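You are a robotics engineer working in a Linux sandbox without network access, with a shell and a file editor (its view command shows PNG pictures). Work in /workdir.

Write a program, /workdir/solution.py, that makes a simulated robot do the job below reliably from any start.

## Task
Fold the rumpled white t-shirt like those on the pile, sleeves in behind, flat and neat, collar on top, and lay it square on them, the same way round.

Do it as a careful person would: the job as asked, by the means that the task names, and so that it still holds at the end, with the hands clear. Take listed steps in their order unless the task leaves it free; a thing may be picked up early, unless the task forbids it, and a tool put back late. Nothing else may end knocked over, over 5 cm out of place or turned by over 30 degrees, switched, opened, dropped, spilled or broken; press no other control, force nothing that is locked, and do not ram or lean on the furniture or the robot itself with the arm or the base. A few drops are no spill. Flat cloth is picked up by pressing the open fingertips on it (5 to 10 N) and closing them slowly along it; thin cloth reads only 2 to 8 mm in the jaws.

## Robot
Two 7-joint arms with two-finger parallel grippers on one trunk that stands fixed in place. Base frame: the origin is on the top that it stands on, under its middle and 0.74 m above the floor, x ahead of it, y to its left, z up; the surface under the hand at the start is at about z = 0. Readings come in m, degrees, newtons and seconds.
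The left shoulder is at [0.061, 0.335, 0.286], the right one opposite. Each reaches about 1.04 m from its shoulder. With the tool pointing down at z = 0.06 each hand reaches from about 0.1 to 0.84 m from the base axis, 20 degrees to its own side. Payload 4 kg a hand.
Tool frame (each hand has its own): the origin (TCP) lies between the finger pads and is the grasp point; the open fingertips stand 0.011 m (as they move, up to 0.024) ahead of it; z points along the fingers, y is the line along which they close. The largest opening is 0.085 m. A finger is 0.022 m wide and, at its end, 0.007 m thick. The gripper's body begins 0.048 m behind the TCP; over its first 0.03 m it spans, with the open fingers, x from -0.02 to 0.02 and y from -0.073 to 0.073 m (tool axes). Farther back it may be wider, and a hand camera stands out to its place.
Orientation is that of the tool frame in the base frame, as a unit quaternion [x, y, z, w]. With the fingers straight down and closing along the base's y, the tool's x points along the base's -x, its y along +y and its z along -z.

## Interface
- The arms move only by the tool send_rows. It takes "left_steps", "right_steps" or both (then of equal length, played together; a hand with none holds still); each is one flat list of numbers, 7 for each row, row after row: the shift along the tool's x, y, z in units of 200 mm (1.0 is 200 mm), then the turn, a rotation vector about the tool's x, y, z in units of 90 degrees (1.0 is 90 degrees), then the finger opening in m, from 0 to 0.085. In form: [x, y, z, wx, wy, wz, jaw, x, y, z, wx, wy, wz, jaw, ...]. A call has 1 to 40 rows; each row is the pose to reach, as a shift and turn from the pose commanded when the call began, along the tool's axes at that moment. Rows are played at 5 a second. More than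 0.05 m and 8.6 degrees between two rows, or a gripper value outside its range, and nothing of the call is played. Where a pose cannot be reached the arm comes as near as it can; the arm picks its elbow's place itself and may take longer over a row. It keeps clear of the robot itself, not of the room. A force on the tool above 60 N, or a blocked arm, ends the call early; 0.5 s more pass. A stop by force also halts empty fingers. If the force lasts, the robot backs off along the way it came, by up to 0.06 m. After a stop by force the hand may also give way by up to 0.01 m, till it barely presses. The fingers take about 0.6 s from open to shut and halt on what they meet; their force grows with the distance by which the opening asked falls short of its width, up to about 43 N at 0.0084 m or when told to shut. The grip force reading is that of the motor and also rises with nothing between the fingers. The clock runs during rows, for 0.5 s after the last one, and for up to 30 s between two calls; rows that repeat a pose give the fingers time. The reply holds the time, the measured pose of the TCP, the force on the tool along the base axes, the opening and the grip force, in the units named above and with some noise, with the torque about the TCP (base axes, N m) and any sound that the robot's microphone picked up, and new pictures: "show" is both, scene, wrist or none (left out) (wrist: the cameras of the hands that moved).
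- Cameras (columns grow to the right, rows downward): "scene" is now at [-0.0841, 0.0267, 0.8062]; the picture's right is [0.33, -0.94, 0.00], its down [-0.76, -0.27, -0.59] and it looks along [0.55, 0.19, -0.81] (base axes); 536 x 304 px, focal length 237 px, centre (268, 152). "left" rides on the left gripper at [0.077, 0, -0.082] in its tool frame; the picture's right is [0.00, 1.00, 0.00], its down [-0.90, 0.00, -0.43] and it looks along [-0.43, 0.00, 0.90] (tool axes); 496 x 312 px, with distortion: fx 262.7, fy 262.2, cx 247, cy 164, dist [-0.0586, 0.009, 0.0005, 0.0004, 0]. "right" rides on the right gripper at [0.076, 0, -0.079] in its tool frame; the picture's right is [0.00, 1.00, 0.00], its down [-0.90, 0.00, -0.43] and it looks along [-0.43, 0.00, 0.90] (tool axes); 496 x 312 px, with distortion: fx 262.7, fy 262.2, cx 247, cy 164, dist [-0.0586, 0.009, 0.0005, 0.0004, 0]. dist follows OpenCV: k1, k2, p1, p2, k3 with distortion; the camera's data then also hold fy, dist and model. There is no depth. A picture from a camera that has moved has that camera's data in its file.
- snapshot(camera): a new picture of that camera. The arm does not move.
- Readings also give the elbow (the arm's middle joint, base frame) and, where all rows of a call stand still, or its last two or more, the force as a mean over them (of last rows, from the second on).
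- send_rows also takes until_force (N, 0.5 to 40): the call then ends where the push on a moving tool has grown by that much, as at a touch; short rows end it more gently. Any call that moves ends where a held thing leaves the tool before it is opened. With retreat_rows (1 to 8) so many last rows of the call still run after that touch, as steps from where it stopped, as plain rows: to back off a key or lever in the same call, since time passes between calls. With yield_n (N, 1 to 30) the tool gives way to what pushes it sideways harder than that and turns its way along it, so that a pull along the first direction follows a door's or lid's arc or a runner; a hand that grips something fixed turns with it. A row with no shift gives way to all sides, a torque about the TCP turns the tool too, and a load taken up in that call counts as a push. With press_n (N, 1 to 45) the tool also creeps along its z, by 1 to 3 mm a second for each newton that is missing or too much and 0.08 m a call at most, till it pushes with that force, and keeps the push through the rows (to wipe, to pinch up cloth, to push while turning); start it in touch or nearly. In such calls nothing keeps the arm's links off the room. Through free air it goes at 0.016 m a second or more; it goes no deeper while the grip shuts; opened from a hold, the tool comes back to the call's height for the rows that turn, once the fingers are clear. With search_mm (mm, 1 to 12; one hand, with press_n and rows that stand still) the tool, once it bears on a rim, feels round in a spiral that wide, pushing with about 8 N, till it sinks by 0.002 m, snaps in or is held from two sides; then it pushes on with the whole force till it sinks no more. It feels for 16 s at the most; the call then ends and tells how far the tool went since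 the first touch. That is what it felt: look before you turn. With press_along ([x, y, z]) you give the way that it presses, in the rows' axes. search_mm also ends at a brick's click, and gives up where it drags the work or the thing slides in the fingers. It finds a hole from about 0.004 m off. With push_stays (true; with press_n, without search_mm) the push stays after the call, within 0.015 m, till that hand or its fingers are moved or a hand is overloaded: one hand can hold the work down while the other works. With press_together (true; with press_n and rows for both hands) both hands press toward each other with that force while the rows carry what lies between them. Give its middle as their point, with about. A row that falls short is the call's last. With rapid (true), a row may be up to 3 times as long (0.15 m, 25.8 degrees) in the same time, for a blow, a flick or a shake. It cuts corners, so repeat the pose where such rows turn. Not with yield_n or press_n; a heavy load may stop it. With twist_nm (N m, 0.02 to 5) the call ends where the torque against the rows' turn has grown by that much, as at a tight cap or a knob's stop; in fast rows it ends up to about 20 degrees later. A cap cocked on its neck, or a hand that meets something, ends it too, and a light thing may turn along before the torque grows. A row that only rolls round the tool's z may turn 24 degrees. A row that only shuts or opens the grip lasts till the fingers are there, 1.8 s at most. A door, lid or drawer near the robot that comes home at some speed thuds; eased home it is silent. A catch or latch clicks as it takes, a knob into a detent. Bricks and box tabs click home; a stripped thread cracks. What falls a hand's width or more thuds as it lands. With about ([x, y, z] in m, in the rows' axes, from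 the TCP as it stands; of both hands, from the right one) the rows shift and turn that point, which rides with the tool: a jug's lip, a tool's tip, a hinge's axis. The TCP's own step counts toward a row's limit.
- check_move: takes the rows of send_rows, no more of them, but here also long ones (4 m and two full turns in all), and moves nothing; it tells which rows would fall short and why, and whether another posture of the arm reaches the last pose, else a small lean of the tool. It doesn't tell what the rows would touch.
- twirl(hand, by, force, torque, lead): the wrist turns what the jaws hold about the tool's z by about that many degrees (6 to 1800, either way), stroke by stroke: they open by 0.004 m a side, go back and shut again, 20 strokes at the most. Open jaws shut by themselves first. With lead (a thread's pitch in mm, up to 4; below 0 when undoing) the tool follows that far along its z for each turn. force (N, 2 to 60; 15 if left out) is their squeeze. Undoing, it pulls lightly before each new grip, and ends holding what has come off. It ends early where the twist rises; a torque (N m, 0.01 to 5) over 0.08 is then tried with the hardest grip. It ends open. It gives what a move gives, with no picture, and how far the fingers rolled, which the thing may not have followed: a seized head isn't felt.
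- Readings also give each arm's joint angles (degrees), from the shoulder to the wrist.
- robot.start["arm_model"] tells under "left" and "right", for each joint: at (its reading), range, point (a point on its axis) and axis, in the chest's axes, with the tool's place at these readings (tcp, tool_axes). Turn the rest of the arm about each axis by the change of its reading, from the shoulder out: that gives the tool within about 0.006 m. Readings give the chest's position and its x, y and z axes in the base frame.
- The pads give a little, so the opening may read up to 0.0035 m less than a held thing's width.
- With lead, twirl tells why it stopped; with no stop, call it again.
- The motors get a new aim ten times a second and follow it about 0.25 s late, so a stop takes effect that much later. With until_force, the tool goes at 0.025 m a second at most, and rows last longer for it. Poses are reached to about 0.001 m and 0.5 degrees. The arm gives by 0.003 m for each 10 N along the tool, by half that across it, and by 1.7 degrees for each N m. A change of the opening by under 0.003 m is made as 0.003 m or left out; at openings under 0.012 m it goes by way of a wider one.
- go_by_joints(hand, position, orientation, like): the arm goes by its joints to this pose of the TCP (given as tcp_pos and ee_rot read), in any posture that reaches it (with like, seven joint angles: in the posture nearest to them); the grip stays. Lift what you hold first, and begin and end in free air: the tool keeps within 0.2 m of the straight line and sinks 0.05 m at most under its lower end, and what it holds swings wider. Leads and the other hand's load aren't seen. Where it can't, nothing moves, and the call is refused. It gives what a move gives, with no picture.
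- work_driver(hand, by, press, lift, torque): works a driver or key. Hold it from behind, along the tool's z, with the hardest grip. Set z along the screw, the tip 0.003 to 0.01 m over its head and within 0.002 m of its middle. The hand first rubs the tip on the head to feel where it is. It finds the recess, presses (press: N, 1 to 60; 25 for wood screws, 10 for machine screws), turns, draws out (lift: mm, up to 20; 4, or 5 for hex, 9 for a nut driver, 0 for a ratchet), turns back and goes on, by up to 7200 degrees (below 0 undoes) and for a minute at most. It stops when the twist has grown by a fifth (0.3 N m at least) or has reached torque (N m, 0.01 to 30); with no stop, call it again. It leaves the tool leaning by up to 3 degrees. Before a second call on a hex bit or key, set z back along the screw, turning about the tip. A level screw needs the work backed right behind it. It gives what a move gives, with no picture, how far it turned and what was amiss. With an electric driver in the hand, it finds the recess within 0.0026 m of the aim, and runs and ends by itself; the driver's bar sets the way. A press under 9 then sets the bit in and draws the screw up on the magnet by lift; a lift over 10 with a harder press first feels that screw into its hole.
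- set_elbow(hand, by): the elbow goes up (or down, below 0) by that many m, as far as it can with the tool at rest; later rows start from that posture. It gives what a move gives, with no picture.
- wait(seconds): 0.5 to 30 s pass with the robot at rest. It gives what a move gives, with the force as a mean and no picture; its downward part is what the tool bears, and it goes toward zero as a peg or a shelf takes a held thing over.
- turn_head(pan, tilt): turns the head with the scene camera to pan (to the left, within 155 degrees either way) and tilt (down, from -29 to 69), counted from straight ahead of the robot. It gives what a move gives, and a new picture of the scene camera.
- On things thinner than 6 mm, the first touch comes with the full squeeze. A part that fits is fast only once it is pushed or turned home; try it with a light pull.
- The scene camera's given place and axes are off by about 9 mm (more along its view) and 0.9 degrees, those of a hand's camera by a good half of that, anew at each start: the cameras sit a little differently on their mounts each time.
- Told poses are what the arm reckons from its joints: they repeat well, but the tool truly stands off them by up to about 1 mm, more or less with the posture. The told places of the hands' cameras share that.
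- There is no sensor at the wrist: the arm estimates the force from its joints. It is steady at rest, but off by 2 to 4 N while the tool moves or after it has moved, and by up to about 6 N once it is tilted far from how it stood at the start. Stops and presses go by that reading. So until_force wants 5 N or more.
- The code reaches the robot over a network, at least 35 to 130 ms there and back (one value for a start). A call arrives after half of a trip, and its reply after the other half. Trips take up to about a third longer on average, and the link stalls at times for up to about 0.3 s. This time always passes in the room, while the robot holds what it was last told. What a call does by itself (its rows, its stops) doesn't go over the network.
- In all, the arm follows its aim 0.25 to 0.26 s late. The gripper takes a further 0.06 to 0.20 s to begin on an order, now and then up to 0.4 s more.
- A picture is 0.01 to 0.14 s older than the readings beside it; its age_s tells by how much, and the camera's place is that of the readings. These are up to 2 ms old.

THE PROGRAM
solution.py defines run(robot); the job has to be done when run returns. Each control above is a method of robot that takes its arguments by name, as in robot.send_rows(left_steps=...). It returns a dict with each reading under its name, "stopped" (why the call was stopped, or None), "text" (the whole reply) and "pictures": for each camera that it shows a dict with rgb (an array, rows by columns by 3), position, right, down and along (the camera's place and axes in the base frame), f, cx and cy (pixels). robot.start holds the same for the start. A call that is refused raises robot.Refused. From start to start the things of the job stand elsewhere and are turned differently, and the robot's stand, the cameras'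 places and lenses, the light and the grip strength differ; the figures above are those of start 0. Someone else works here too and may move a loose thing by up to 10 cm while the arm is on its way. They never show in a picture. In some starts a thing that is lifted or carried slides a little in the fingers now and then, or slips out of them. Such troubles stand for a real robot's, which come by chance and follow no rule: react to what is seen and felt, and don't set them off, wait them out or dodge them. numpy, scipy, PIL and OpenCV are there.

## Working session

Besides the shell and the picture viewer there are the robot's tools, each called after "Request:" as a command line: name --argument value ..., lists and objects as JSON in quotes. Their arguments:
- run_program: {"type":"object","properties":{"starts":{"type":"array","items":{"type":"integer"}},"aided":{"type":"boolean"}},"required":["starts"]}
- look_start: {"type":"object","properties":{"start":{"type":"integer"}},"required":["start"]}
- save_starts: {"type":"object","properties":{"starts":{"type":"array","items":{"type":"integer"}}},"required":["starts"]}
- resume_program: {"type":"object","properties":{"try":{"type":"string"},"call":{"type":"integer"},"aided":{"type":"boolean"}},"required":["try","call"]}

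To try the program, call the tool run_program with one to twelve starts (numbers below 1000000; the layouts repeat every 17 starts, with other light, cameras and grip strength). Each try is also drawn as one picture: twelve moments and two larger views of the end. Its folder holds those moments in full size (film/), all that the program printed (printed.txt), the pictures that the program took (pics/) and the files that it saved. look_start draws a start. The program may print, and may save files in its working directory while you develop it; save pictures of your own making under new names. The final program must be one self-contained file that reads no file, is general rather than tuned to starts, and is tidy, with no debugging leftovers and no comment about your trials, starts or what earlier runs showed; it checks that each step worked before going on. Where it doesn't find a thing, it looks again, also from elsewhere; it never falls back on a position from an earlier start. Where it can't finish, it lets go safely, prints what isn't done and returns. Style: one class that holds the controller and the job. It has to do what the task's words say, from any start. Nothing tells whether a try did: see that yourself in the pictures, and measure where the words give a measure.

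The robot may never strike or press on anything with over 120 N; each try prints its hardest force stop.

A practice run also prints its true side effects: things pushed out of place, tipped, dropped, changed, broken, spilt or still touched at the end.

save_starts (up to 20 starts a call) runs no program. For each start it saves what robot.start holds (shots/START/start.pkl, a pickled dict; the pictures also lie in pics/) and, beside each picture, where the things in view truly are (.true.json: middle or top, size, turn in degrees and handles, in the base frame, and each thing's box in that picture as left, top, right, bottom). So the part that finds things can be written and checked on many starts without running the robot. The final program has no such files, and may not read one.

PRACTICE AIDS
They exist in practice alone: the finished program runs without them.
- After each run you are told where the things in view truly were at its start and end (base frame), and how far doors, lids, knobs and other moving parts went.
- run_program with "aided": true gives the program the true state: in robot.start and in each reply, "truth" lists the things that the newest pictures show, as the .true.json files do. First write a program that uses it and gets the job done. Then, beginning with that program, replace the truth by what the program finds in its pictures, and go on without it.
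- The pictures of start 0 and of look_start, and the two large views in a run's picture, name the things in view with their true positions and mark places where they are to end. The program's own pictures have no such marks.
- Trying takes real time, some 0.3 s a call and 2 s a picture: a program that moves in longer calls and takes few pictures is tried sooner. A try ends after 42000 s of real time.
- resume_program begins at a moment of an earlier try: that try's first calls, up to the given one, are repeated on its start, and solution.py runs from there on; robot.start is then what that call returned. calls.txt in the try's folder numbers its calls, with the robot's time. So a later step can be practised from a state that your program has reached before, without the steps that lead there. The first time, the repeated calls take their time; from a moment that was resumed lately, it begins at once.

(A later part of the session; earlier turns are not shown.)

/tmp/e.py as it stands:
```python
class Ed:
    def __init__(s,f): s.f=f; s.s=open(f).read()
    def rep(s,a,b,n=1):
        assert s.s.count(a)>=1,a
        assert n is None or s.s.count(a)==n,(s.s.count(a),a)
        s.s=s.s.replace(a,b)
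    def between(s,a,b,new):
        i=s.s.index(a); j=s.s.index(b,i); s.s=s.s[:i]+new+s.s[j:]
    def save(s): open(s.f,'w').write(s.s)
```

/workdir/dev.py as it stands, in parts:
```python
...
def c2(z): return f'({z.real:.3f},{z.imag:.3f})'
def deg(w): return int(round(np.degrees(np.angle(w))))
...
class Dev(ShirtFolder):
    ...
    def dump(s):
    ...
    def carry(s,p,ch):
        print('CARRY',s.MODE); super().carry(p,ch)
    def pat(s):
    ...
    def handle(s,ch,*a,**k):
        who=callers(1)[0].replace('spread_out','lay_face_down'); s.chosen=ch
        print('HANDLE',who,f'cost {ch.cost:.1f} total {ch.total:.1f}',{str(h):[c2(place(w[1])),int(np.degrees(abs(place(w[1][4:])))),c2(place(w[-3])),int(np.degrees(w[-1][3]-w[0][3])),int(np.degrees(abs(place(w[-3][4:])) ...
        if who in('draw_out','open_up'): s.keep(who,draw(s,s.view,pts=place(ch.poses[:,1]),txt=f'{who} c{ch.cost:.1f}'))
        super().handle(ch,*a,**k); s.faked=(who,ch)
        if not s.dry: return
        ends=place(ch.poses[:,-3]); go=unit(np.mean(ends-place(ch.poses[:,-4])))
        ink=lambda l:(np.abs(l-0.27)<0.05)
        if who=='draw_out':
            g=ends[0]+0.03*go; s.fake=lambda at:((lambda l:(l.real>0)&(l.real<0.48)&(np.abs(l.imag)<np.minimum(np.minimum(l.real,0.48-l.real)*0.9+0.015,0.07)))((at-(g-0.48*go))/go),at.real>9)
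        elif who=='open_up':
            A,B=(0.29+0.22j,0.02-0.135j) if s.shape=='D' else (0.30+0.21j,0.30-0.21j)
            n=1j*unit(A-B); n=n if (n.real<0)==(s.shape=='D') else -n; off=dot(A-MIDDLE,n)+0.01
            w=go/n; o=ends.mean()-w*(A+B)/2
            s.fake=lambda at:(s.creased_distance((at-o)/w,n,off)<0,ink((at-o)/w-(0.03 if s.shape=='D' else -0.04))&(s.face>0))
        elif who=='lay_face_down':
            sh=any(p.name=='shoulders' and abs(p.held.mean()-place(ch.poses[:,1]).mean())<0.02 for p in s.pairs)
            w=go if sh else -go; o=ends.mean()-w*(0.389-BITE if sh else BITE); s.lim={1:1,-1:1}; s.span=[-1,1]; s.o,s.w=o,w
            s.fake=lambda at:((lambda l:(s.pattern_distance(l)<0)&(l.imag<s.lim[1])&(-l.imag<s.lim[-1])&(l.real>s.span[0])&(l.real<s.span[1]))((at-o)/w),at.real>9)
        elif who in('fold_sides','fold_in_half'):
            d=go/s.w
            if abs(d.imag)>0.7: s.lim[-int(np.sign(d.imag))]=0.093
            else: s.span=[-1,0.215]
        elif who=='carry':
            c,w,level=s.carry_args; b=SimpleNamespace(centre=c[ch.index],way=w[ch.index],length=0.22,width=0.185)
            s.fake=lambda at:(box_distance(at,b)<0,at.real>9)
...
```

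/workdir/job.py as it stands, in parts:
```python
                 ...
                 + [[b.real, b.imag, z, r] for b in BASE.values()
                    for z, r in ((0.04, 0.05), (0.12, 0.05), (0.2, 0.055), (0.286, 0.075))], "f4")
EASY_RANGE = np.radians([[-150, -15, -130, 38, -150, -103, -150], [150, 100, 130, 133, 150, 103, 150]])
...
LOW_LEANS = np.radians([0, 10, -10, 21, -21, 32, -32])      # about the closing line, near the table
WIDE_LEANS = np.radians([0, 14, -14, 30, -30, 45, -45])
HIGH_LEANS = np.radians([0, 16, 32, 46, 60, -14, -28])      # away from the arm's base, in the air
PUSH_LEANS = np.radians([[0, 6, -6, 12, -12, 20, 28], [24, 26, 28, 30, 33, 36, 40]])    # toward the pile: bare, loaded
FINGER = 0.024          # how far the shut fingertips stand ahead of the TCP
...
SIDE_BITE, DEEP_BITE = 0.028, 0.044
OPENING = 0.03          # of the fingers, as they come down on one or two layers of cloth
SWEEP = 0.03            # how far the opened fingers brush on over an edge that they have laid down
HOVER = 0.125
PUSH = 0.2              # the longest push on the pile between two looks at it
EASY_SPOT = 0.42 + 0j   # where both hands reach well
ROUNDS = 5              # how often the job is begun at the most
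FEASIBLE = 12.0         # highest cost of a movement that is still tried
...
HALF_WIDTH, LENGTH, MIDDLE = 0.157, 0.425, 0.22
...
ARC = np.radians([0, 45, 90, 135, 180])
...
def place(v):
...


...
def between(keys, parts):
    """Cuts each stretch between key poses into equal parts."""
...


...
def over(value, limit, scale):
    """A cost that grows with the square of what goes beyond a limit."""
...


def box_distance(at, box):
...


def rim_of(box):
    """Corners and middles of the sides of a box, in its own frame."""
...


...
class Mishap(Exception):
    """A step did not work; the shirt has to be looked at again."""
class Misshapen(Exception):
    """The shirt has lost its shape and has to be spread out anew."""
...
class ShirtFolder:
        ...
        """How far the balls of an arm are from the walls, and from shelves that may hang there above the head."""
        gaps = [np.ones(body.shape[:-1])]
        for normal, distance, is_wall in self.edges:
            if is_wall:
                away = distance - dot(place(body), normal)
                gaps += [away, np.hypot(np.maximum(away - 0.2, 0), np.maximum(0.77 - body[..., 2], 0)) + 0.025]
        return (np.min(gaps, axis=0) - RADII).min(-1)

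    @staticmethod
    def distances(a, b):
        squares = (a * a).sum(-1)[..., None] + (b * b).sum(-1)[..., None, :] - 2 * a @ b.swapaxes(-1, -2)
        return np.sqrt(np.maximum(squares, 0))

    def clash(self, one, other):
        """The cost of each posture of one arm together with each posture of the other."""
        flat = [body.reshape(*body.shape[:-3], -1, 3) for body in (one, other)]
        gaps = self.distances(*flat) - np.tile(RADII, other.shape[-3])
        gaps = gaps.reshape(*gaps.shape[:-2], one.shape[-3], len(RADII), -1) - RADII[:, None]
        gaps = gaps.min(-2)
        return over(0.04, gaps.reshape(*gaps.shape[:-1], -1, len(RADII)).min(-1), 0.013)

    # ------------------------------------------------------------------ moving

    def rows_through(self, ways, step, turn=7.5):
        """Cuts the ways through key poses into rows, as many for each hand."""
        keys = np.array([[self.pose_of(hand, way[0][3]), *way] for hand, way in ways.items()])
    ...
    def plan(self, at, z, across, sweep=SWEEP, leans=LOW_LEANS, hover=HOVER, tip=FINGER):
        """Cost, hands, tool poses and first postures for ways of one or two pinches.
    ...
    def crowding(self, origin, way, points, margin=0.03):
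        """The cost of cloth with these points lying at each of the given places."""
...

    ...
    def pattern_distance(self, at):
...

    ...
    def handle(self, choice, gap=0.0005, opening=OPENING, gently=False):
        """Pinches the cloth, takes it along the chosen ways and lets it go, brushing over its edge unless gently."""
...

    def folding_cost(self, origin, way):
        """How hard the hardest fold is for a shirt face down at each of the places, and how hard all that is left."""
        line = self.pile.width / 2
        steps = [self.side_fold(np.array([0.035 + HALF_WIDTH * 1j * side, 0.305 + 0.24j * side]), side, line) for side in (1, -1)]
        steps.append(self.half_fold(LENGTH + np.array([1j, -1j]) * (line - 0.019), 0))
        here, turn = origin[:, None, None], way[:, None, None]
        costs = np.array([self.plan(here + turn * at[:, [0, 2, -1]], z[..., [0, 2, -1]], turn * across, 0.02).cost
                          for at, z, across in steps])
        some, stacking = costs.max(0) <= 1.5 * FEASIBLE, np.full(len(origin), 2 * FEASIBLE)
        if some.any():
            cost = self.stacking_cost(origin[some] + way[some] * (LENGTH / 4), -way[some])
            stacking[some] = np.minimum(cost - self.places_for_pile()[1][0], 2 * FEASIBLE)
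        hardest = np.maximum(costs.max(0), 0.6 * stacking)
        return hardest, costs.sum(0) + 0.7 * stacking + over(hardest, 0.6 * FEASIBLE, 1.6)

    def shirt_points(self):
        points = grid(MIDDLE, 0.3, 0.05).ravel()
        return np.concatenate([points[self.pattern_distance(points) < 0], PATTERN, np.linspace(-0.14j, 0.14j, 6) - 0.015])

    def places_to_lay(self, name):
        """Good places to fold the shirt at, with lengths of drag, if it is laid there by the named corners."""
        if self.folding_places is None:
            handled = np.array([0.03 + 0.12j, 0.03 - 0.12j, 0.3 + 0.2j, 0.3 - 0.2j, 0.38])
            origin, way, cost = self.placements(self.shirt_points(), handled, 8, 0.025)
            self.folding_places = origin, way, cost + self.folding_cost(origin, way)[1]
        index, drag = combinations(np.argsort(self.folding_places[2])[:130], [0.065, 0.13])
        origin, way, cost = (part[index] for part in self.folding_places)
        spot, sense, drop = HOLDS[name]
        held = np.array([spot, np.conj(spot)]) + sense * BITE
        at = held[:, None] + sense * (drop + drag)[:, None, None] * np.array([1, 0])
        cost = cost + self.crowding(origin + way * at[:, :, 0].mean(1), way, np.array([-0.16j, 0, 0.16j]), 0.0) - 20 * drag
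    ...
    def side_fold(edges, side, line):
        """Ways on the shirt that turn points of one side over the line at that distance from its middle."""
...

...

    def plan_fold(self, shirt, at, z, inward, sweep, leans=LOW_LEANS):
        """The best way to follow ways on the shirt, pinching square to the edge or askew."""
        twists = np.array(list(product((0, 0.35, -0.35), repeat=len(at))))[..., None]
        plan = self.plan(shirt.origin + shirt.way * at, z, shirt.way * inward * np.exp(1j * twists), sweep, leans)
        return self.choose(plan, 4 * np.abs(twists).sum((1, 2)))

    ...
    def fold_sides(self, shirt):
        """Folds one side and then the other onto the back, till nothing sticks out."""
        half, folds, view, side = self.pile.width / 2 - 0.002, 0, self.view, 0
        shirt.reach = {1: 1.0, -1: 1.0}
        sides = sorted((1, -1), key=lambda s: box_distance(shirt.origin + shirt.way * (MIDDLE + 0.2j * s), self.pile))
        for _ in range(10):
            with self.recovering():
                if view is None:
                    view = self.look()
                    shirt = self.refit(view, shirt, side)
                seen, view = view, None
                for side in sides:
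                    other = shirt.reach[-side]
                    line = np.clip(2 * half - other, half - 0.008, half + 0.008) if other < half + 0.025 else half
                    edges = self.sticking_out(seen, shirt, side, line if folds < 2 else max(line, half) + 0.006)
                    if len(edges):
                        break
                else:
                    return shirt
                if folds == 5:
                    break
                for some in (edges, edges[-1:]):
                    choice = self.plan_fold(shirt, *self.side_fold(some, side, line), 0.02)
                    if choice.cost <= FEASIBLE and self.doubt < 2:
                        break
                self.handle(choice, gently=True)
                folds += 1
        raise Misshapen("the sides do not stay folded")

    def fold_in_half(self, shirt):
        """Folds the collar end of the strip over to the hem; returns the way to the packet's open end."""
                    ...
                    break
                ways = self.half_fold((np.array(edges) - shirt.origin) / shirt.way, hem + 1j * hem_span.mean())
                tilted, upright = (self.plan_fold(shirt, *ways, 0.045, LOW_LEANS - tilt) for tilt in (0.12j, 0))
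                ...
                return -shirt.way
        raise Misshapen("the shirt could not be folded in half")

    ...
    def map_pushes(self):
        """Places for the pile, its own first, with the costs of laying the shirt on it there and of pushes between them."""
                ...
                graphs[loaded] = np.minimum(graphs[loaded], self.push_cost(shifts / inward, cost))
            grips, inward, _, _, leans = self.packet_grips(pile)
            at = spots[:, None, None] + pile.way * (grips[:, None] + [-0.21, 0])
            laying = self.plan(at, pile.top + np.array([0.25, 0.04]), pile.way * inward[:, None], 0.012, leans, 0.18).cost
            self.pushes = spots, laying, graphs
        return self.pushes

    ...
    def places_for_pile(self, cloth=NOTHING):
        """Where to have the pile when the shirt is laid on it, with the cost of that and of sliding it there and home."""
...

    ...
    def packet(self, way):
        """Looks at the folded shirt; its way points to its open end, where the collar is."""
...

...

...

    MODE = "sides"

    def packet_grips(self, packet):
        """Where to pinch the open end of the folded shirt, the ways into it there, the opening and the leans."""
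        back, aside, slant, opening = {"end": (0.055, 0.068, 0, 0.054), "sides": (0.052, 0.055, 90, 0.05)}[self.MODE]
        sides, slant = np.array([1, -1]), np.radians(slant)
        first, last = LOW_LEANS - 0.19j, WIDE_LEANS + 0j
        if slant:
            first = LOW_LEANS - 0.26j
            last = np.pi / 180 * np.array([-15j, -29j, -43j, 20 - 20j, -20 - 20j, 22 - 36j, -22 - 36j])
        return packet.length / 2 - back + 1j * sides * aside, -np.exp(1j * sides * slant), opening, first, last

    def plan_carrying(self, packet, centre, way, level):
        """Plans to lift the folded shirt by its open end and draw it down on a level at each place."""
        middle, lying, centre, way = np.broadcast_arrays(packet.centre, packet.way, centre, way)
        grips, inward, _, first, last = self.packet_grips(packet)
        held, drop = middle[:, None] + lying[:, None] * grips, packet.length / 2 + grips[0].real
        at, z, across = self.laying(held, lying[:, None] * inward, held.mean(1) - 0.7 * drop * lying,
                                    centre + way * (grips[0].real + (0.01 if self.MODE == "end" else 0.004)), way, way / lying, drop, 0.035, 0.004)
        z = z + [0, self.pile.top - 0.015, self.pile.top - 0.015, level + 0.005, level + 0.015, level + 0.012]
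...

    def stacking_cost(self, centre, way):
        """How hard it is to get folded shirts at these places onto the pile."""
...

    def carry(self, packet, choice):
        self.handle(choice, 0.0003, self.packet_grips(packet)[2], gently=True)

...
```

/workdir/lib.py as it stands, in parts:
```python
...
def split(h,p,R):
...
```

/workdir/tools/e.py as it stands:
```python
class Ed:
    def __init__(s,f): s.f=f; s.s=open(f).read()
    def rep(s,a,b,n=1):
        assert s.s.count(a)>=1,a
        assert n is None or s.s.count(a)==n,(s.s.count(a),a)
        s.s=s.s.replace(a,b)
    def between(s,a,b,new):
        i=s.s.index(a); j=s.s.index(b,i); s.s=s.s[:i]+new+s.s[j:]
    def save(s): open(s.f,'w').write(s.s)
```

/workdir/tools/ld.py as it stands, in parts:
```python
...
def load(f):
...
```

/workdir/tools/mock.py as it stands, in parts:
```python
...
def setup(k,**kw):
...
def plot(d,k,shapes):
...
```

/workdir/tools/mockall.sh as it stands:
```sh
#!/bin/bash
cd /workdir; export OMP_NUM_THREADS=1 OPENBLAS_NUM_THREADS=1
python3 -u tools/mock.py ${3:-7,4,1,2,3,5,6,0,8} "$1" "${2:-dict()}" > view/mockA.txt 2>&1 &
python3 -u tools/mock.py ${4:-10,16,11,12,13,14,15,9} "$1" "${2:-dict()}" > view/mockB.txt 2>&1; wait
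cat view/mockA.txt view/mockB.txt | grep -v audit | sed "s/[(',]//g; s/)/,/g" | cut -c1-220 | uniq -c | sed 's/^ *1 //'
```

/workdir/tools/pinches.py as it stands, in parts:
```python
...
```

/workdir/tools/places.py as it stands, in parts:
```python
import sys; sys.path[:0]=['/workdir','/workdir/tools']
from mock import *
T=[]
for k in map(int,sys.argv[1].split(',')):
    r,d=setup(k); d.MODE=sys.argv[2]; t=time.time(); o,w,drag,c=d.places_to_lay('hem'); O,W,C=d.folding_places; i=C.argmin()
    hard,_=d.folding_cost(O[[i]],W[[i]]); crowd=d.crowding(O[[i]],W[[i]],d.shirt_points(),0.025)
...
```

```bash
cd /workdir && for k in 341 353 347 348; do echo == $k; grep -A14 "HANDLE carry" runs/021_start$k/log.txt | grep -E "HANDLE" | cut -c1-250; grep -E "^(OVERHANG|FAULTS check)" runs/021_start$k/log.txt | cut -c1-200; done; python3 tools/pinches.py 021 fold_in_half | cut -c1-220; sed -n 1106,1119p job.py
```

```text
== 341
HANDLE carry cost 3.4 total 4.4 {'left': ['(0.308,-0.144)', 14, '(0.465,0.395)', 96, 0], 'right': ['(0.197,-0.045)', 23, '(0.376,0.271)', 96, 30]}
FAULTS check_stack pleats0.00 bulges0.24 middle0.11 corners0.57 size0.16 overhang0.60
OVERHANG [[0.004, 0.003], [-0.001, 0.008]]
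FAULTS check_stack pleats0.06 bulges0.17 middle0.22 corners0.47 size0.21 overhang0.65
OVERHANG [[0.004, 0.003], [-0.001, 0.009]]
== 353
HANDLE carry cost 6.5 total 8.8 {'left': ['(0.520,0.103)', 14, '(0.534,0.414)', -6, 14], 'right': ['(0.430,-0.010)', 14, '(0.428,0.306)', -6, 14]}
FAULTS check_stack pleats0.00 bulges0.38 middle0.35 corners0.65 size0.12 overhang0.44
OVERHANG [[0.003, 0.003], [0.006, 0.001]]
FAULTS check_stack pleats0.00 bulges0.42 middle0.32 corners0.73 size0.12 overhang0.45
OVERHANG [[0.002, 0.003], [0.006, 0.001]]
== 347
HANDLE carry cost 6.1 total 9.3 {'left': ['(0.196,0.032)', 33, '(0.589,0.443)', 105, 0], 'right': ['(0.116,0.157)', 10, '(0.483,0.327)', 105, 45]}
HANDLE carry cost 4.1 total 7.5 {'left': ['(0.397,0.313)', 10, '(0.561,0.524)', -73, 0], 'right': ['(0.468,0.186)', 23, '(0.454,0.416)', -73, 29]}
FAULTS check_stack pleats0.84 bulges0.63 middle0.01 corners1.08 size0.19 overhang1.04
OVERHANG [[0.002, 0.015], [0.009, -0.002]]
FAULTS check_stack pleats0.00 bulges0.23 middle0.40 corners0.56 size0.96 overhang1.35
OVERHANG [[0.005, -0.002], [0.012, 0.019]]
== 348
HANDLE carry cost 12.0 total 13.8 {'right': ['(0.241,-0.307)', 33, '(0.403,-0.481)', -8, 13], 'left': ['(0.123,-0.203)', 23, '(0.306,-0.364)', -8, 13]}
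HANDLE carry cost 10.0 total 10.7 {'right': ['(0.242,-0.307)', 33, '(0.399,-0.476)', -9, 0], 'left': ['(0.124,-0.204)', 23, '(0.306,-0.364)', -9, 14]}
FAULTS check_stack pleats4.22 bulges3.42 middle1.62 corners2.39 size3.56 overhang6.30
OVERHANG [[0.035, -0.003], [0.088, 0.002]]
340 [137] 1.8 [('l', 22, 0, 12), ('r', 12, 0, 12)] ['l0044 F-3 r0044 F-47'] | ple0.0 bul0.2 mid0.4 cor0.5 siz0.2
341 [164] 1.4 [('r', 6, 0, 6), ('l', 12, 0, 12)] ['l0073 F90 r0059 F-67'] | ple0.0 bul0.3 mid0.1 cor0.7 siz0.3
343 [124] 1.1 [('r', 6, 0, 6), ('l', 12, 0, 12)] ['l0044 F100 r0068 F-38'] | ple0.0 bul0.1 mid0.2 cor0.5 siz0.3
343 [254] 1.8 [('l', 12, 0, 12), ('r', 22, 0, 12)] ['l0044 F-52 r0037 F-6'] | ple0.0 bul0.2 mid0.3 cor0.4 siz0.4
344 [164] 6.5 [('r', 32, 0, 12), ('l', 12, 0, 12)] ['l0064 F-12 r0076 F-47'] | ple0.3 bul0.3 mid0.5 cor0.9 siz0.7
344 [338] 2.3 [('r', 22, 0, 22), ('l', 6, 0, 12)] ['l0052 F19 r002 F-57'] | ple0.0 bul0.1 mid0.3 cor0.6 siz0.2
345 [102] 5.7 [('r', 22, 0, 12), ('l', 6, 0, 6)] ['l0043 F66 r0043 F-23'] | ple1.7 bul0.7 mid0.0 cor0.6 siz0.5
345 [185] 3.5 [('l', 22, 0, 12), ('r', 6, 0, 12)] ['l0041 F-18 r0043 F-30'] | ple0.0 bul0.3 mid0.3 cor0.6 siz0.2
347 [171] 6.9 [('r', 12, 0, 22), ('l', 12, 0, 22)] ['l0048 F69 r0048 F-112'] | ple0.0 bul0.2 mid0.0 cor0.5 siz0.0
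347 [371] 5.9 [('r', 12, 0, 6), ('l', 22, 0, 12)] ['l0048 F-34 r0052 F22'] | ple0.0 bul0.1 mid0.3 cor0.5 siz0.7
348 [130] 3.8 [('r', 12, 0, 22), ('l', 12, 0, 12)] ['l0054 F30 r0088 F-70'] | ple0.0 bul0.4 mid0.3 cor0.6 siz0.5
348 [297] 11.5 [('l', 12, 0, 6), ('r', 12, 0, 32)] ['l0071 F-30 r0044 F55'] | ple1.1 bul0.2 mid0.5 cor1.1 siz0.3
350 [159] 4.4 [('r', 12, 0, 12), ('l', 6, 0, 6)] ['l0044 F-16 r0065 F-62'] | ple0.0 bul0.2 mid0.4 cor0.4 siz0.4
350 [292] 3.1 [('r', 22, 0, 12), ('l', 6, 0, 12)] ['l0072 F-16 r0044 F-54'] | 
352 [140] 3.3 [('r', 12, 0, 22), ('l', 12, 0, 6)] ['l0084 F39 r0041 F-69'] | ple0.0 bul0.1 mid0.1 cor0.5 siz0.3
352 [285] 8.9 [('r', 32, 0, 12), ('l', 12, 0, 6)] ['l0032 F-67 r006 F-40'] | ple1.0 bul1.1 mid0.8 cor1.0 siz0.5
353 [147] 3.8 [('l', 32, 0, 12), ('r', 12, 0, 12)] ['l0036 F5 r0043 F-51'] | ple0.0 bul1.0 mid0.3 cor0.9 siz0.9
353 [277] 3.8 [('l', 32, 0, 12), ('r', 12, 0, 12)] ['l0043 F4 r0043 F-51'] | ple0.0 bul0.2 mid0.2 cor0.6 siz0.4
354 [171] 3.7 [('r', 12, 0, 6), ('l', 12, 0, 6)] ['l0044 F-30 r004 F51'] | ple0.0 bul0.2 mid0.1 cor0.5 siz0.4
356 [265] 3.7 [('r', 22, 0, 22), ('l', 6, 0, 6)] ['l0064 F-15 r0064 F-53'] | ple0.0 bul0.5 mid0.5 cor0.8 siz0.3
        self.trail, self.doubt = {}, 0.0

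    @contextmanager
    def recovering(self):
        """After a mishap in the steps within, frees the hands for another try."""
        try:
            yield
        except Mishap as mishap:
            print("trying again:", mishap)
            self.let_go()

    def let_go(self):
        """Takes held cloth back the way it came, opens the hands and raises them."""
        trail, self.trail = self.trail, {}
```

```bash
cd /workdir && sed -n 1086,1107p job.py; python3 tools/pinches.py 021 carry | cut -c1-200; cat tools/pk.py | head -30
```

```text
            go((1, 0.02), (1, 0.005), (1, 0), *[(width / opening, 0) for width in np.arange(opening, 0.014, -0.0078)],
               *[(0, 0)] * 4)
            empty = {hand: (changed(p, 0.005 * inward), inward) for hand, (p, inward) in empty.items()
                     if not self.holds(hand)}
            if not empty:
                return
            go((0, 0.02), (1, 0.02))
            gap -= 0.001
        raise Mishap("the cloth was not caught")

    def handle(self, choice, gap=0.0005, opening=OPENING, gently=False):
        """Pinches the cloth, takes it along the chosen ways and lets it go, brushing over its edge unless gently."""
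        self.approach(choice, opening)
        self.pinch(choice, gap, opening)
        self.trail, ways = dict(zip(choice.hands, choice.poses[:, 1:-2])), {}
        for hand, poses in zip(choice.hands, choice.poses):
            end, swept, lifted = (changed(p, jaw=opening if gently else OPENING) for p in poses[-3:])
            release = [changed(end, jaw=0.017), swept] if gently else [end, changed((end + swept) / 2, z=end[2] + 0.002)]
            ways[hand] = [*poses[2:-2], poses[-3], *release, swept, lifted]
        self.move(ways)
        self.trail, self.doubt = {}, 0.0

340 [168] 2.2 [('l', 14, -1, 15), ('r', 14, -1, 15)] ['l006 F26 r008 F104'] | ple1.0 bul0.2 mid0.5 cor0.5 siz0.3 ove0.2
341 [206] 3.4 [('l', 14, 96, 0), ('r', 23, 96, 30)] ['l0092 F-28 r0073 F3'] | ple0.0 bul0.2 mid0.1 cor0.5 siz0.1 ove0.6
343 [155] 2.6 [('l', 25, 80, 14), ('r', 14, 80, 15)] ['l0061 F48 r0071 F-75'] | ple1.7 bul0.2 mid0.3 cor0.5 siz0.5 ove0.9
343 [303] 1.9 [('l', 14, -41, 15), ('r', 14, -41, 15)] ['l0061 F-53 r0054 F23'] | ple2.5 bul0.2 mid0.5 cor0.6 siz0.5 ove0.8
344 [350] 4.9 [('r', 33, -7, 14), ('l', 14, -7, 14)] ['l0084 F-74 r0076 F8'] | 
345 [208] 7.7 [('l', 14, -73, 14), ('r', 14, -73, 14)] ['l0056 F6 r0071 F146'] | ple0.0 bul0.6 mid0.3 cor0.9 siz0.1
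345 [219] 1.6 [('r', 14, -24, 15), ('l', 14, -24, 29)] ['l0069 F32 r0064 F56'] | ple2.1 bul0.5 mid0.3 cor0.7 siz0.0 ove0.4
347 [204] 6.1 [('l', 33, 105, 0), ('r', 10, 105, 45)] ['l0068 F-30 r008 F17'] | ple0.8 bul0.6 mid0.0 cor1.0 siz0.1 ove1.0
347 [404] 4.1 [('l', 10, -73, 0), ('r', 23, -73, 29)] ['l0072 F-109 r008 F94'] | ple0.0 bul0.2 mid0.4 cor0.5 siz0.9 ove1.3
348 [170] 10.0 [('r', 33, -9, 0), ('l', 23, -9, 14)] ['l0041 F91 r0041 F11'] | ple4.2 bul3.4 mid1.6 cor2.3 siz3.5 ove6.3
350 [174] 2.8 [('r', 17, -18, 14), ('l', 25, -18, 14)] ['l0076 F97 r0061 F53'] | ple0.5 bul0.6 mid0.4 cor0.9 siz0.7 ove1.4
352 [166] 2.5 [('r', 25, 13, 14), ('l', 14, 13, 14)] ['l0041 F-135 r006 F35'] | ple1.7 bul0.3 mid0.4 cor0.5 siz0.1 ove0.5
353 [311] 6.5 [('l', 14, -6, 14), ('r', 14, -6, 14)] ['l054 F-65 r0544 F33', 'l0072 F-66 r0085 F36'] | ple0.0 bul0.3 mid0.3 cor0.6 siz0.1 ove0.4
354 [196] 3.8 [('l', 25, -95, 14), ('r', 14, -95, 29)] ['l0068 F9 r0064 F8'] | ple0.4 bul0.9 mid0.3 cor1.0 siz1.0 ove2.0
import sys,re,ast,numpy as np
run=sys.argv[1]
import glob
for d in sorted(glob.glob(f'runs/{run}_start*')):
    k=d.split('start')[1]
    if len(sys.argv)>2 and k not in sys.argv[2].split(','): continue
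    L=open(d+'/log.txt').read().split('\n'); T=None; box=None
    def loc(T,c,w):
        f=lambda p:(lambda z:f'({z.real*100:.1f},{z.imag*100:.1f},{p[2]*100:.1f})')((complex(p[0],p[1])-c)/w)
        return 'hem '+f(T['own_corners'][0])+f(T['own_corners'][1])+' sl '+f(T['own_corners'][2])+f(T['own_corners'][3])+' neck '+f(T['neck'])+f" top {T['top_z']} open {T['lies_open']}"
    P=None; pend=None
    for l in L:
        if l.startswith('   TRUE'):
            T=ast.literal_eval(l[8:])
            if pend: print(k,'  load',loc(T,*pend)); pend=None
        m=re.match(r'packet (\S+) fill (\S+) \((\S+),(\S+)\) (\S+)',l)
        if m: P=(l,complex(float(m[3]),float(m[4])),np.exp(1j*np.radians(float(m[5]))),T)
        if l.startswith('CARRY') and P: print(k,P[0][:28],l[6:],loc(P[3],P[1],P[2])); P=None
        if l.startswith('box') and 'check_stack' in l:
            t=re.findall(r'\(\[(\S+), (\S+), (\S+)\], (\S+)\)',l); t=max(t,key=lambda x:float(x[2])) if t else None
            if t: pend=(complex(float(t[0]),float(t[1])),np.exp(1j*np.radians(float(t[3])+90)))
```

```bash
cd /workdir && cat > /tmp/ed.py <<'EOF'
import sys; sys.path.insert(0,'/workdir/tools')
from e import Ed
e=Ed('job.py')
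e.rep("((0.04, 0.05), (0.12, 0.05), (0.2, 0.055), (0.286, 0.075))","((0.04, 0.05), (0.12, 0.05), (0.2, 0.06), (0.286, 0.09))")
e.rep("WIDE_LEANS = np.radians([0, 14, -14, 30, -30, 45, -45])\n","FINE_LEANS = np.radians([0, 6, -6, 12, -12, 18, -18])       # where many layers have to be pinched evenly\n")
e.rep("HOVER = 0.125\n","HOVER = 0.125\nDRAGS = np.array([0, 0.05, 0.1, 0.15])      # how far the strip may be drawn along before it is folded in half\n")
e.between("    def folding_cost(self","    def shirt_points",'''    def folding_cost(self, origin, way):
        """How hard the hardest fold is for a shirt face down at each of the places, and how hard all that is left."""
        def cost_of(ways, keys, *manner):
            at, z, across = ways
            turn = way[:, None, None]
            return self.plan(origin[:, None, None] + turn * at[:, keys], z[:, keys], turn * across, *manner).cost

        line, options = self.pile.width / 2, []
        sides = [cost_of(self.side_fold(np.array([0.035 + HALF_WIDTH * 1j * side, 0.305 + 0.24j * side]), side, line),
                         [0, 2, -1], 0.02) for side in (1, -1)]
        for drag in DRAGS[::2]:
            ways = self.half_fold(LENGTH - 0.015 + np.array([1j, -1j]) * (line - 0.019), 0, drag)
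            costs = np.array([*sides, cost_of(ways, [0, 1, 4, -1], 0.045, FINE_LEANS - 0.06j)])
            some, stacking = costs.max(0) <= 1.5 * FEASIBLE, np.full(len(origin), 2 * FEASIBLE)
            if some.any():
                stacking[some] = self.dragging_cost(origin[some], way[some], drag)
            hardest = np.maximum(costs.max(0), 0.6 * stacking)
            options.append((hardest, costs.sum(0) + 0.7 * stacking + over(hardest, 0.6 * FEASIBLE, 1.6)))
        return np.min(options, axis=0)

    def dragging_cost(self, origin, way, drag):
        """The cost of drawing strips at these places along and of getting them, folded in half, onto the pile."""
        origin, way = np.broadcast_arrays(origin + drag * way, way)
        ahead = box_distance(origin + way * (LENGTH + np.array([[-0.09j], [0], [0.09j]])), self.pile).min(0)
        centre = origin + way * LENGTH / 4
        cost = self.stacking_cost(centre, -way) - self.places_for_pile()[1][0] + 20 * drag
        cost += (drag > 0) * (over(0.02, ahead, 0.008) + self.crowding(centre, way, rim_of(self.pile), 0.01))
        return np.minimum(cost, 2 * FEASIBLE)

''')
e.between("    @staticmethod\n    def half_fold","    def plan_fold",'''    @staticmethod
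    def half_fold(edges, hem, drag):
        """Ways on the shirt that draw it along by the shoulders and then take them over to the middle of the hem."""
        held, off = edges[:, None] - DEEP_BITE, edges.imag - edges.imag.mean()
        radius = (hem - 0.004 + DEEP_BITE + 1j * (off + 0.004 * np.sign(off))[:, None] - held) / 2
        arc = np.r_[0, ARC]
        z = FINGER + 0.75 * np.abs(radius) * np.sin(arc) + 0.008 + 0.01 * arc / np.pi
        return np.c_[held, held + drag + radius * (1 - np.cos(arc))], np.c_[[FINGER, FINGER], z], -1

''')
e.rep("half, folds, view, side = self.pile.width / 2 - 0.002,","half, folds, view, side = self.pile.width / 2 - 0.0045,")
e.between("                ways = self.half_fold((np","        raise Misshapen(\"the shirt could not be folded in half",'''                choice = self.plan_half_fold(shirt, (np.array(edges) - shirt.origin) / shirt.way, hem + 1j * hem_span.mean())
                self.handle(choice, opening=DEEP_BITE + 0.002)
                self.last_seen = shirt.origin + shirt.way * (LENGTH / 4 + choice.drag)
                return -shirt.way
''')
e.rep("    def fold_in_half(self",'''    def plan_half_fold(self, shirt, edges, hem):
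        """The best way to fold the strip in half, with the tools upright but for a small tilt toward the hem."""
        options = []
        for drag, later in zip(DRAGS, self.dragging_cost(shirt.origin + shirt.way * hem, shirt.way, DRAGS)):
            for leans, extra in ((FINE_LEANS - 0.12j, 0), (FINE_LEANS, 3), (LOW_LEANS - 0.06j, 6)):
                choice = self.plan_fold(shirt, *self.half_fold(edges, hem, drag), 0.045, leans)
                choice.total, choice.drag = choice.total + extra + 0.7 * later, drag
                options.append(choice)
        return min(options, key=lambda option: option.total)

    def fold_in_half(self''')
e.between('    MODE = "sides"','    def stacking_cost','''    def packet_grips(self, packet):
        """Where to pinch the open end of the folded shirt: deeper if its lower half is short, or has been missed."""
        bite = np.clip(2 * packet.length - 0.376, 0.052, 0.064) + 0.006 * min(self.doubt, 1.5)
        return packet.length / 2 - bite + np.array([0.068j, -0.068j]), bite

    def plan_carrying(self, packet, centre, way, level):
        """Plans to lift the folded shirt by its open end and draw it down on a level at each place."""
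        middle, lying, centre, way = np.broadcast_arrays(packet.centre, packet.way, centre, way)
        grips = self.packet_grips(packet)[0]
        held, drop = middle[:, None] + lying[:, None] * grips, packet.length / 2 + grips[0].real
        at, z, across = self.laying(held, -lying[:, None], held.mean(1) - 0.7 * drop * lying,
                                    centre + way * (grips[0].real + 0.01), way, way / lying, drop, 0.035, 0.004)
        z = z + [0, self.pile.top - 0.015, self.pile.top - 0.015, level + 0.005, level + 0.015, level + 0.012]
        first = (FINE_LEANS if self.doubt < 1 else LOW_LEANS) - 0.19j
        return self.plan(at, z, across, 0.018, np.array([first] * 2 + [LOW_LEANS] * 7)[:, None], 0.18)

''')
e.rep('''            grips, inward, _, _, leans = self.packet_grips(pile)
            at = spots[:, None, None] + pile.way * (grips[:, None] + [-0.21, 0])
            laying = self.plan(at, pile.top + np.array([0.25, 0.04]), pile.way * inward[:, None], 0.012, leans, 0.18).cost
''','''            at = spots[:, None, None] + pile.way * (np.array([[0.068j], [-0.068j]]) + [-0.145, 0.065])
            laying = self.plan(at, pile.top + np.array([0.25, 0.04]), -pile.way, 0.018, hover=0.18).cost
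''')
e.rep("self.handle(choice, 0.0003, self.packet_grips(packet)[2], gently=True)","self.handle(choice, 0.0003, self.packet_grips(packet)[1], gently=True, least=0.0052 * (self.doubt < 1))")
e.rep('''    def handle(self, choice, gap=0.0005, opening=OPENING, gently=False):''','''    def handle(self, choice, gap=0.0005, opening=OPENING, gently=False, least=0.0):''')
e.rep('''        self.trail, ways = dict(zip(choice.hands, choice.poses[:, 1:-2])), {}
''','''        self.trail, ways = dict(zip(choice.hands, choice.poses[:, 1:-2])), {}
        if min(self.now[hand + "_grip_width"] for hand in choice.hands) < least:
            raise Mishap("too few layers were caught")
''')
e.save()
e=Ed('tools/places.py'); e.rep("d.MODE=sys.argv[2]; ",""); e.save()
e=Ed('dev.py')
e.rep("print('CARRY',s.MODE)","print('CARRY',f'bite {s.packet_grips(p)[1]:.3f}')")
e.rep("else: s.span=[-1,0.215]","else: s.span=[-1,0.215]; s.o=s.o+ch.drag*s.w; o=s.o; s.fake=lambda at:((lambda l:(l.real>0)&(l.real<0.215)&(np.abs(l.imag)<0.092))((at-o)/s.w),at.real>9)")
e.rep("        if who in('draw_out','open_up'): s.keep","        if who=='fold_in_half': print('DRAG',ch.drag)\n        if who in('draw_out','open_up'): s.keep")
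e.save()
EOF
python3 /tmp/ed.py; export OMP_NUM_THREADS=1 OPENBLAS_NUM_THREADS=1; (python3 tools/places.py 4,8,7,5,0,1,2,6 end a > /tmp/a.txt 2>&1 & python3 tools/places.py 10,16,12,3,9,11,13,14,15 end b > /tmp/b.txt 2>&1; wait); cat /tmp/a.txt /tmp/b.txt
```

```text
4 best 13.2 hardest 6.7 crowd 0.5 at (0.277,-0.063) 60; by hem 32.9 (0.292,-0.063) 60 drag 0.065 cpu 13
8 best 8.8 hardest 3.4 crowd 0.6 at (0.295,-0.065) 45; by hem 17.3 (0.295,-0.065) 45 drag 0.065 cpu 14
7 best 18.1 hardest 7.1 crowd 0.0 at (0.259,0.111) -142; by hem 16.8 (0.259,0.111) -142 drag 0.065 cpu 12
5 best 9.8 hardest 3.7 crowd 0.1 at (0.337,-0.138) 60; by hem 14.2 (0.311,-0.174) -38 drag 0.065 cpu 14
0 best 4.9 hardest 2.4 crowd 0.0 at (0.400,0.163) 112; by hem 7.2 (0.382,0.072) 60 drag 0.065 cpu 17
1 best 6.4 hardest 2.5 crowd 0.0 at (0.381,0.026) 128; by hem 6.6 (0.356,0.069) 38 drag 0.13 cpu 16
2 best 3.6 hardest 2.0 crowd 0.0 at (0.380,0.115) 135; by hem 6.6 (0.382,0.072) 60 drag 0.065 cpu 17
6 best 16.4 hardest 7.7 crowd 0.0 at (0.380,0.130) 135; by hem 24.5 (0.341,0.189) 38 drag 0.065 cpu 13
10 best 14.3 hardest 6.7 crowd 1.6 at (0.277,-0.063) 60; by hem 35.5 (0.295,-0.050) 45 drag 0.065 cpu 14
16 best 13.8 hardest 7.0 crowd 0.9 at (0.290,-0.077) 68; by hem 39.6 (0.289,-0.077) 75 drag 0.065 cpu 13
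12 best 10.8 hardest 4.5 crowd 0.5 at (0.322,-0.138) 60; by hem 24.0 (0.251,-0.137) 105 drag 0.065 cpu 14
3 best 1.9 hardest 1.0 crowd 0.0 at (0.395,-0.070) -135; by hem 0.6 (0.395,-0.070) -135 drag 0.065 cpu 16
9 best 4.6 hardest 2.2 crowd 0.0 at (0.400,0.163) 112; by hem 7.1 (0.382,0.072) 60 drag 0.065 cpu 15
11 best 4.2 hardest 1.7 crowd 0.0 at (0.335,0.085) 135; by hem 5.8 (0.382,0.072) 60 drag 0.065 cpu 16
13 best 5.2 hardest 2.2 crowd 0.0 at (0.396,0.116) 128; by hem 5.1 (0.356,0.129) 38 drag 0.065 cpu 15
14 best 7.5 hardest 2.8 crowd 0.0 at (0.385,0.118) 112; by hem 7.2 (0.356,0.144) 38 drag 0.065 cpu 14
15 best 5.4 hardest 2.2 crowd 0.0 at (0.396,0.116) 128; by hem 6.6 (0.356,0.129) 38 drag 0.065 cpu 15
```

```bash
cd /workdir && cat > /tmp/t4.py <<'EOF'
import sys; sys.path[:0]=['/workdir','/workdir/tools']
from mock import *
np.set_printoptions(precision=1,suppress=True,linewidth=200)
T=[]
for k in map(int,sys.argv[1].split(',')):
    r,d=setup(k); d.places_to_lay('hem'); O,W,C=d.folding_places; i=C.argmin(); o,w=O[[i]],W[[i]]; line=d.pile.width/2
    def cost_of(ways, keys, *manner):
        at, z, across = ways; turn = w[:, None, None]
        return d.plan(o[:, None, None] + turn * at[:, keys], z[:, keys], turn * across, *manner).cost[0]
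    sides=[cost_of(d.side_fold(np.array([0.035 + HALF_WIDTH * 1j * side, 0.305 + 0.24j * side]), side, line),[0, 2, -1], 0.02) for side in (1, -1)]
    half=[cost_of(d.half_fold(LENGTH - 0.015 + np.array([1j, -1j]) * (line - 0.019), 0, g),[0,1,4,-1],0.045,FINE_LEANS-0.06j) for g in DRAGS]
    g,c=d.places_for_pile(); sp,lay,_=d.map_pushes()
    print(k,f'C {C[i]:.1f}','sides',np.array(sides),'half',np.array(half),'later',d.dragging_cost(o[0],w[0],DRAGS),'pile',c2(d.pile.centre),deg(d.pile.way),'->',c2(g[0]),f'{c[0]:.1f} lay {lay[np.abs(sp-g[0]).argmin()]:.1f}')
    f=lambda o,w:(lambda at:(d.pattern_distance((at-o)/w)<0,))
    d.piles=[d.pile,SimpleNamespace(**{**vars(d.pile),'centre':g[0]})]; T.append(plot(d,str(k),[(f(O[i],W[i]),(0,0,255))]))
pickle.dump(T,open(f'/tmp/pl{sys.argv[2]}.pkl','wb'))
EOF
export OMP_NUM_THREADS=1 OPENBLAS_NUM_THREADS=1; (python3 /tmp/t4.py 4,8,7,5,0,1 a > /tmp/a.txt 2>&1 & python3 /tmp/t4.py 10,16,6,14,9,2 b > /tmp/b.txt 2>&1; wait); cat /tmp/a.txt /tmp/b.txt;  python3 -c "
import pickle,cv2,numpy as np
a,b=(pickle.load(open(f'/tmp/pl{x}.pkl','rb')) for x in 'ab')
cv2.imwrite('view/s.png',np.vstack([np.hstack(a),np.hstack(b)])[...,::-1])"
```

```text
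4 C 13.2 sides [6.7 1.5] half [6.3 1.4 1.4 0.3] later [7.1 4.1 4.4 6.5] pile (0.466,-0.284) -131 -> (0.466,-0.284) 0.4 lay 0.4
8 C 8.8 sides [1.4 1.6] half [4.8 2.6 1.2 0.6] later [24.  11.2  5.6  5.5] pile (0.580,-0.279) -139 -> (0.580,-0.279) 0.5 lay 0.5
7 C 18.1 sides [2.6 5.2] half [   7.1   21.5 1000.  1000. ] later [ 4.6  7.2 11.6 13.6] pile (0.466,0.739) -44 -> (0.414,0.455) 5.7 lay 0.5
5 C 9.8 sides [3.7 2.3] half [9.7 2.4 0.7 0.7] later [17.8 10.8  4.3  5.1] pile (0.649,-0.372) -142 -> (0.649,-0.372) 1.2 lay 1.2
0 C 4.9 sides [1.2 0.3] half [   0.7    0.8    8.8 1000. ] later [3.9 2.7 3.6 5.2] pile (0.504,0.668) -43 -> (0.514,0.385) 5.5 lay 0.5
1 C 6.4 sides [0.5 1.5] half [25.6  1.6  1.4  3.3] later [24.  21.7  4.2  7.9] pile (0.323,0.424) -39 -> (0.385,0.374) 3.4 lay 0.4
10 C 14.3 sides [6.7 1.5] half [6.3 1.4 1.4 0.3] later [9.5 4.1 4.4 6.6] pile (0.482,-0.257) -138 -> (0.482,-0.257) 0.5 lay 0.5
16 C 13.8 sides [7.  1.4] half [10.9  1.7  1.8  1.1] later [16.   4.5  3.8  4.8] pile (0.523,-0.250) -126 -> (0.523,-0.250) 0.5 lay 0.5
6 C 16.4 sides [2.3 2.9] half [1000.     8.5    7.7   26.8] later [24.  24.   4.9  5. ] pile (0.456,0.645) -45 -> (0.513,0.475) 3.5 lay 1.0
14 C 7.5 sides [0.5 1.7] half [16.   0.9  2.  21.2] later [22.8  8.4  4.6  4.9] pile (0.561,0.576) -49 -> (0.527,0.493) 4.3 lay 1.2
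9 C 4.6 sides [1.2 0.3] half [   0.6    0.8    8.8 1000. ] later [3.6 2.6 4.2 5.2] pile (0.589,0.556) -39 -> (0.519,0.406) 2.6 lay 0.5
2 C 3.6 sides [0.1 0.5] half [ 0.7  1.1  4.5 18.8] later [3.3 2.8 3.8 4.8] pile (0.475,0.603) -42 -> (0.540,0.436) 3.6 lay 1.0
```

View /workdir/view/s.png

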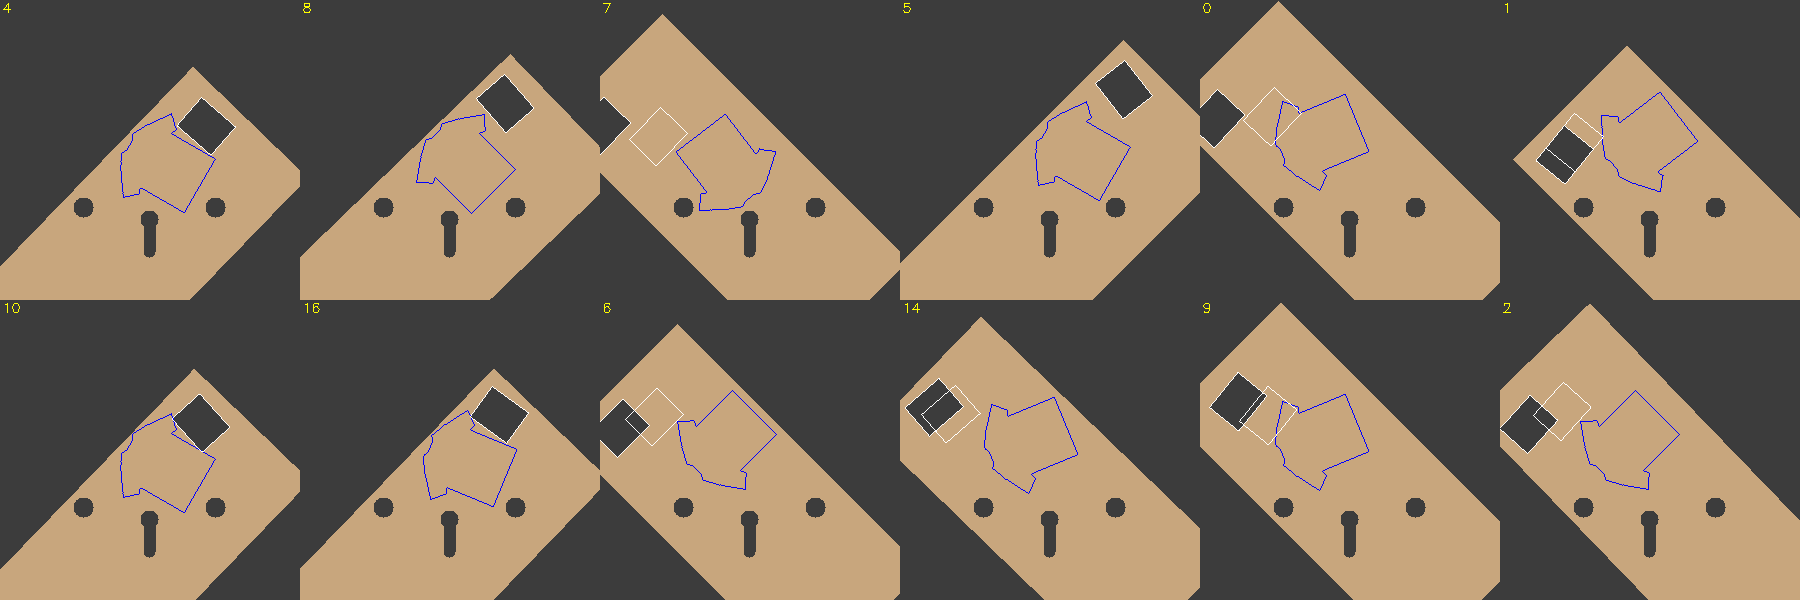

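```bash
cd /workdir && sed -i 's/for drag in DRAGS\[::2\]:/for drag in DRAGS[:3]:/' job.py && timeout 570 tools/mockall.sh "[('D',1)]" "dict(fault=0)" 7,4,1,2,3,5,6,0,8 10,16,11,12,13,14,15,9 | cut -c1-200; grep -h "^DRAG" view/mock*D1.txt | tr '\n' ' '
```

```text
DRAG 0.05 DRAG 0.0 DRAG 0.05 DRAG 0.05 DRAG 0.05 DRAG 0.05 DRAG 0.05 DRAG 0.05 DRAG 0.0 DRAG 0.0 DRAG 0.15 DRAG 0.05 DRAG 0.0 DRAG 0.0 
```

```bash
cd /workdir && sleep 100; pkill -f tools/mock.py; cat view/mockA.txt view/mockB.txt | grep -v audit | sed "s/[(',]//g; s/)/,/g" | cut -c1-200 | uniq -c | sed 's/^ *1 //'
```

```text
costs [_out 0.5, n_up 3.2, down 4.5, ides 3.1, ides 0.9, half 6.2, PUSH 0.1, PUSH 0.0, arry 3.5, arry 3.4, arry 3.3, PUSH 4.8, PUSH 1.6,]
== 7 D 1 cpu 64 sim 440 active 77 carries 9 max 10.9
      2    trying again: too few layers were caught
costs [_out 1.8, n_up 3.9, down 9.7, down 1.4, ides 1.7, ides 4.7, half 0.8, arry 1.6, arry 1.6, PUSH 0.0, arry 1.6, arry 1.6, PUSH 0.0, arry 1.8, arry 1.6, arry 1.9, PUSH 3.3,]
== 4 D 1 cpu 84 sim 498 active 106 carries 14 max 5.7
      6    trying again: too few layers were caught
costs [_out 0.1, n_up 0.4, down 1.6, down 3.2, ides 0.0, ides 0.0, half 3.5, PUSH 2.9, PUSH 0.4, arry 1.8, arry 1.7, arry 2.7, PUSH 1.6,]
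== 1 D 1 cpu 92 sim 416 active 89 carries 10 max 4.6
      2    trying again: too few layers were caught
costs [_out 0.2, n_up 0.4, down 3.4, down 2.4, ides 0.0, ides 1.7, half 1.0, PUSH 0.0, arry 2.4, arry 2.3, arry 2.6, PUSH 1.6,]
== 2 D 1 cpu 89 sim 405 active 87 carries 10 max 8.7
      2    trying again: too few layers were caught
costs [_out 0.1, n_up 0.3, down 1.5, down 1.1, ides 0.0, ides 0.0, half 1.3, PUSH 6.5, arry 1.9, arry 3.4, arry 2.4, PUSH 1.6,]
== 3 D 1 cpu 81 sim 440 active 86 carries 10 max 9.6
      2    trying again: too few layers were caught
costs [_out 0.3, n_up 0.2, down 2.7, down 5.1, ides 0.0, ides 1.4, half 3.9, PUSH 0.0, arry 11.6, arry 11.6, arry 9.5, PUSH 1.6,]
== 5 D 1 cpu 65 sim 414 active 85 carries 10 max 12.1
      2    trying again: too few layers were caught
costs [_out 0.5, n_up 2.5, down 4.2, ides 3.1, ides 0.8, half 6.3, PUSH 0.0, arry 3.3, arry 3.5, arry 3.6, PUSH 1.6,]
== 6 D 1 cpu 65 sim 431 active 77 carries 9 max 9.6
      2    trying again: too few layers were caught
costs [_out 1.8, n_up 10.4, down 8.7, down 4.9, ides 2.3, ides 3.7, half 1.5, arry 3.1, arry 3.0, arry 2.4,]
== 10 D 1 cpu 67 sim 327 active 86 carries 10 max 7.7
      2    trying again: too few layers were caught
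costs [_out 0.4, n_up 2.6, down 8.9, down 2.4, ides 1.7, ides 4.7, half 2.4, arry 2.7, arry 2.6, arry 2.3,]
== 16 D 1 cpu 68 sim 314 active 85 carries 10 max 6.3
      2    trying again: too few layers were caught
costs [_out 0.2, n_up 0.3, down 2.8, down 2.3, ides 0.3, ides 1.2, half 2.1, PUSH 0.0, arry 2.1, arry 2.0, arry 2.1, PUSH 1.6,]
== 11 D 1 cpu 87 sim 404 active 90 carries 10 max 5.5
      2    trying again: too few layers were caught
costs [_out 0.2, n_up 0.1, down 11.7, down 3.9, ides 2.7, ides 3.2, half 1.2, arry 2.9, arry 2.8, PUSH 0.1, arry 2.6, arry 2.5, PUSH 0.0, PUSH 0.0, arry 2.6, arry 2.5, arry 2.2, PUSH 1.6,]
== 12 D 1 cpu 106 sim 529 active 108 carries 14 max 9.0
      6    trying again: too few layers were caught
costs [_out 0.5, n_up 0.6, down 7.7, down 5.6, ides 0.4, ides 1.3, half 0.5, PUSH 0.0, PUSH 0.0, arry 1.7, arry 1.7, arry 2.2, PUSH 3.9, PUSH 1.6,]
== 13 D 1 cpu 73 sim 413 active 90 carries 10 max 8.6
      2    trying again: too few layers were caught
costs [_out 0.6, n_up 0.2, down 5.0, down 6.3, ides 1.2, ides 1.7, half 2.3, PUSH 0.0, PUSH 0.0, arry 1.8, arry 1.8, PUSH 0.0, arry 2.1, arry 2.1, arry 2.3, PUSH 1.6, PUSH 1.6,]
== 14 D 1 cpu 73 sim 487 active 102 carries 12 max 6.0
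      4    trying again: too few layers were caught
costs [_out 0.5, n_up 0.3, down 2.3, down 8.2, ides 0.7, ides 1.3, half 0.5, PUSH 0.0, PUSH 0.0, arry 1.8, arry 1.7, arry 2.1, PUSH 2.7, PUSH 1.6,]
== 15 D 1 cpu 72 sim 406 active 91 carries 10 max 6.6
      2    trying again: too few layers were caught
```

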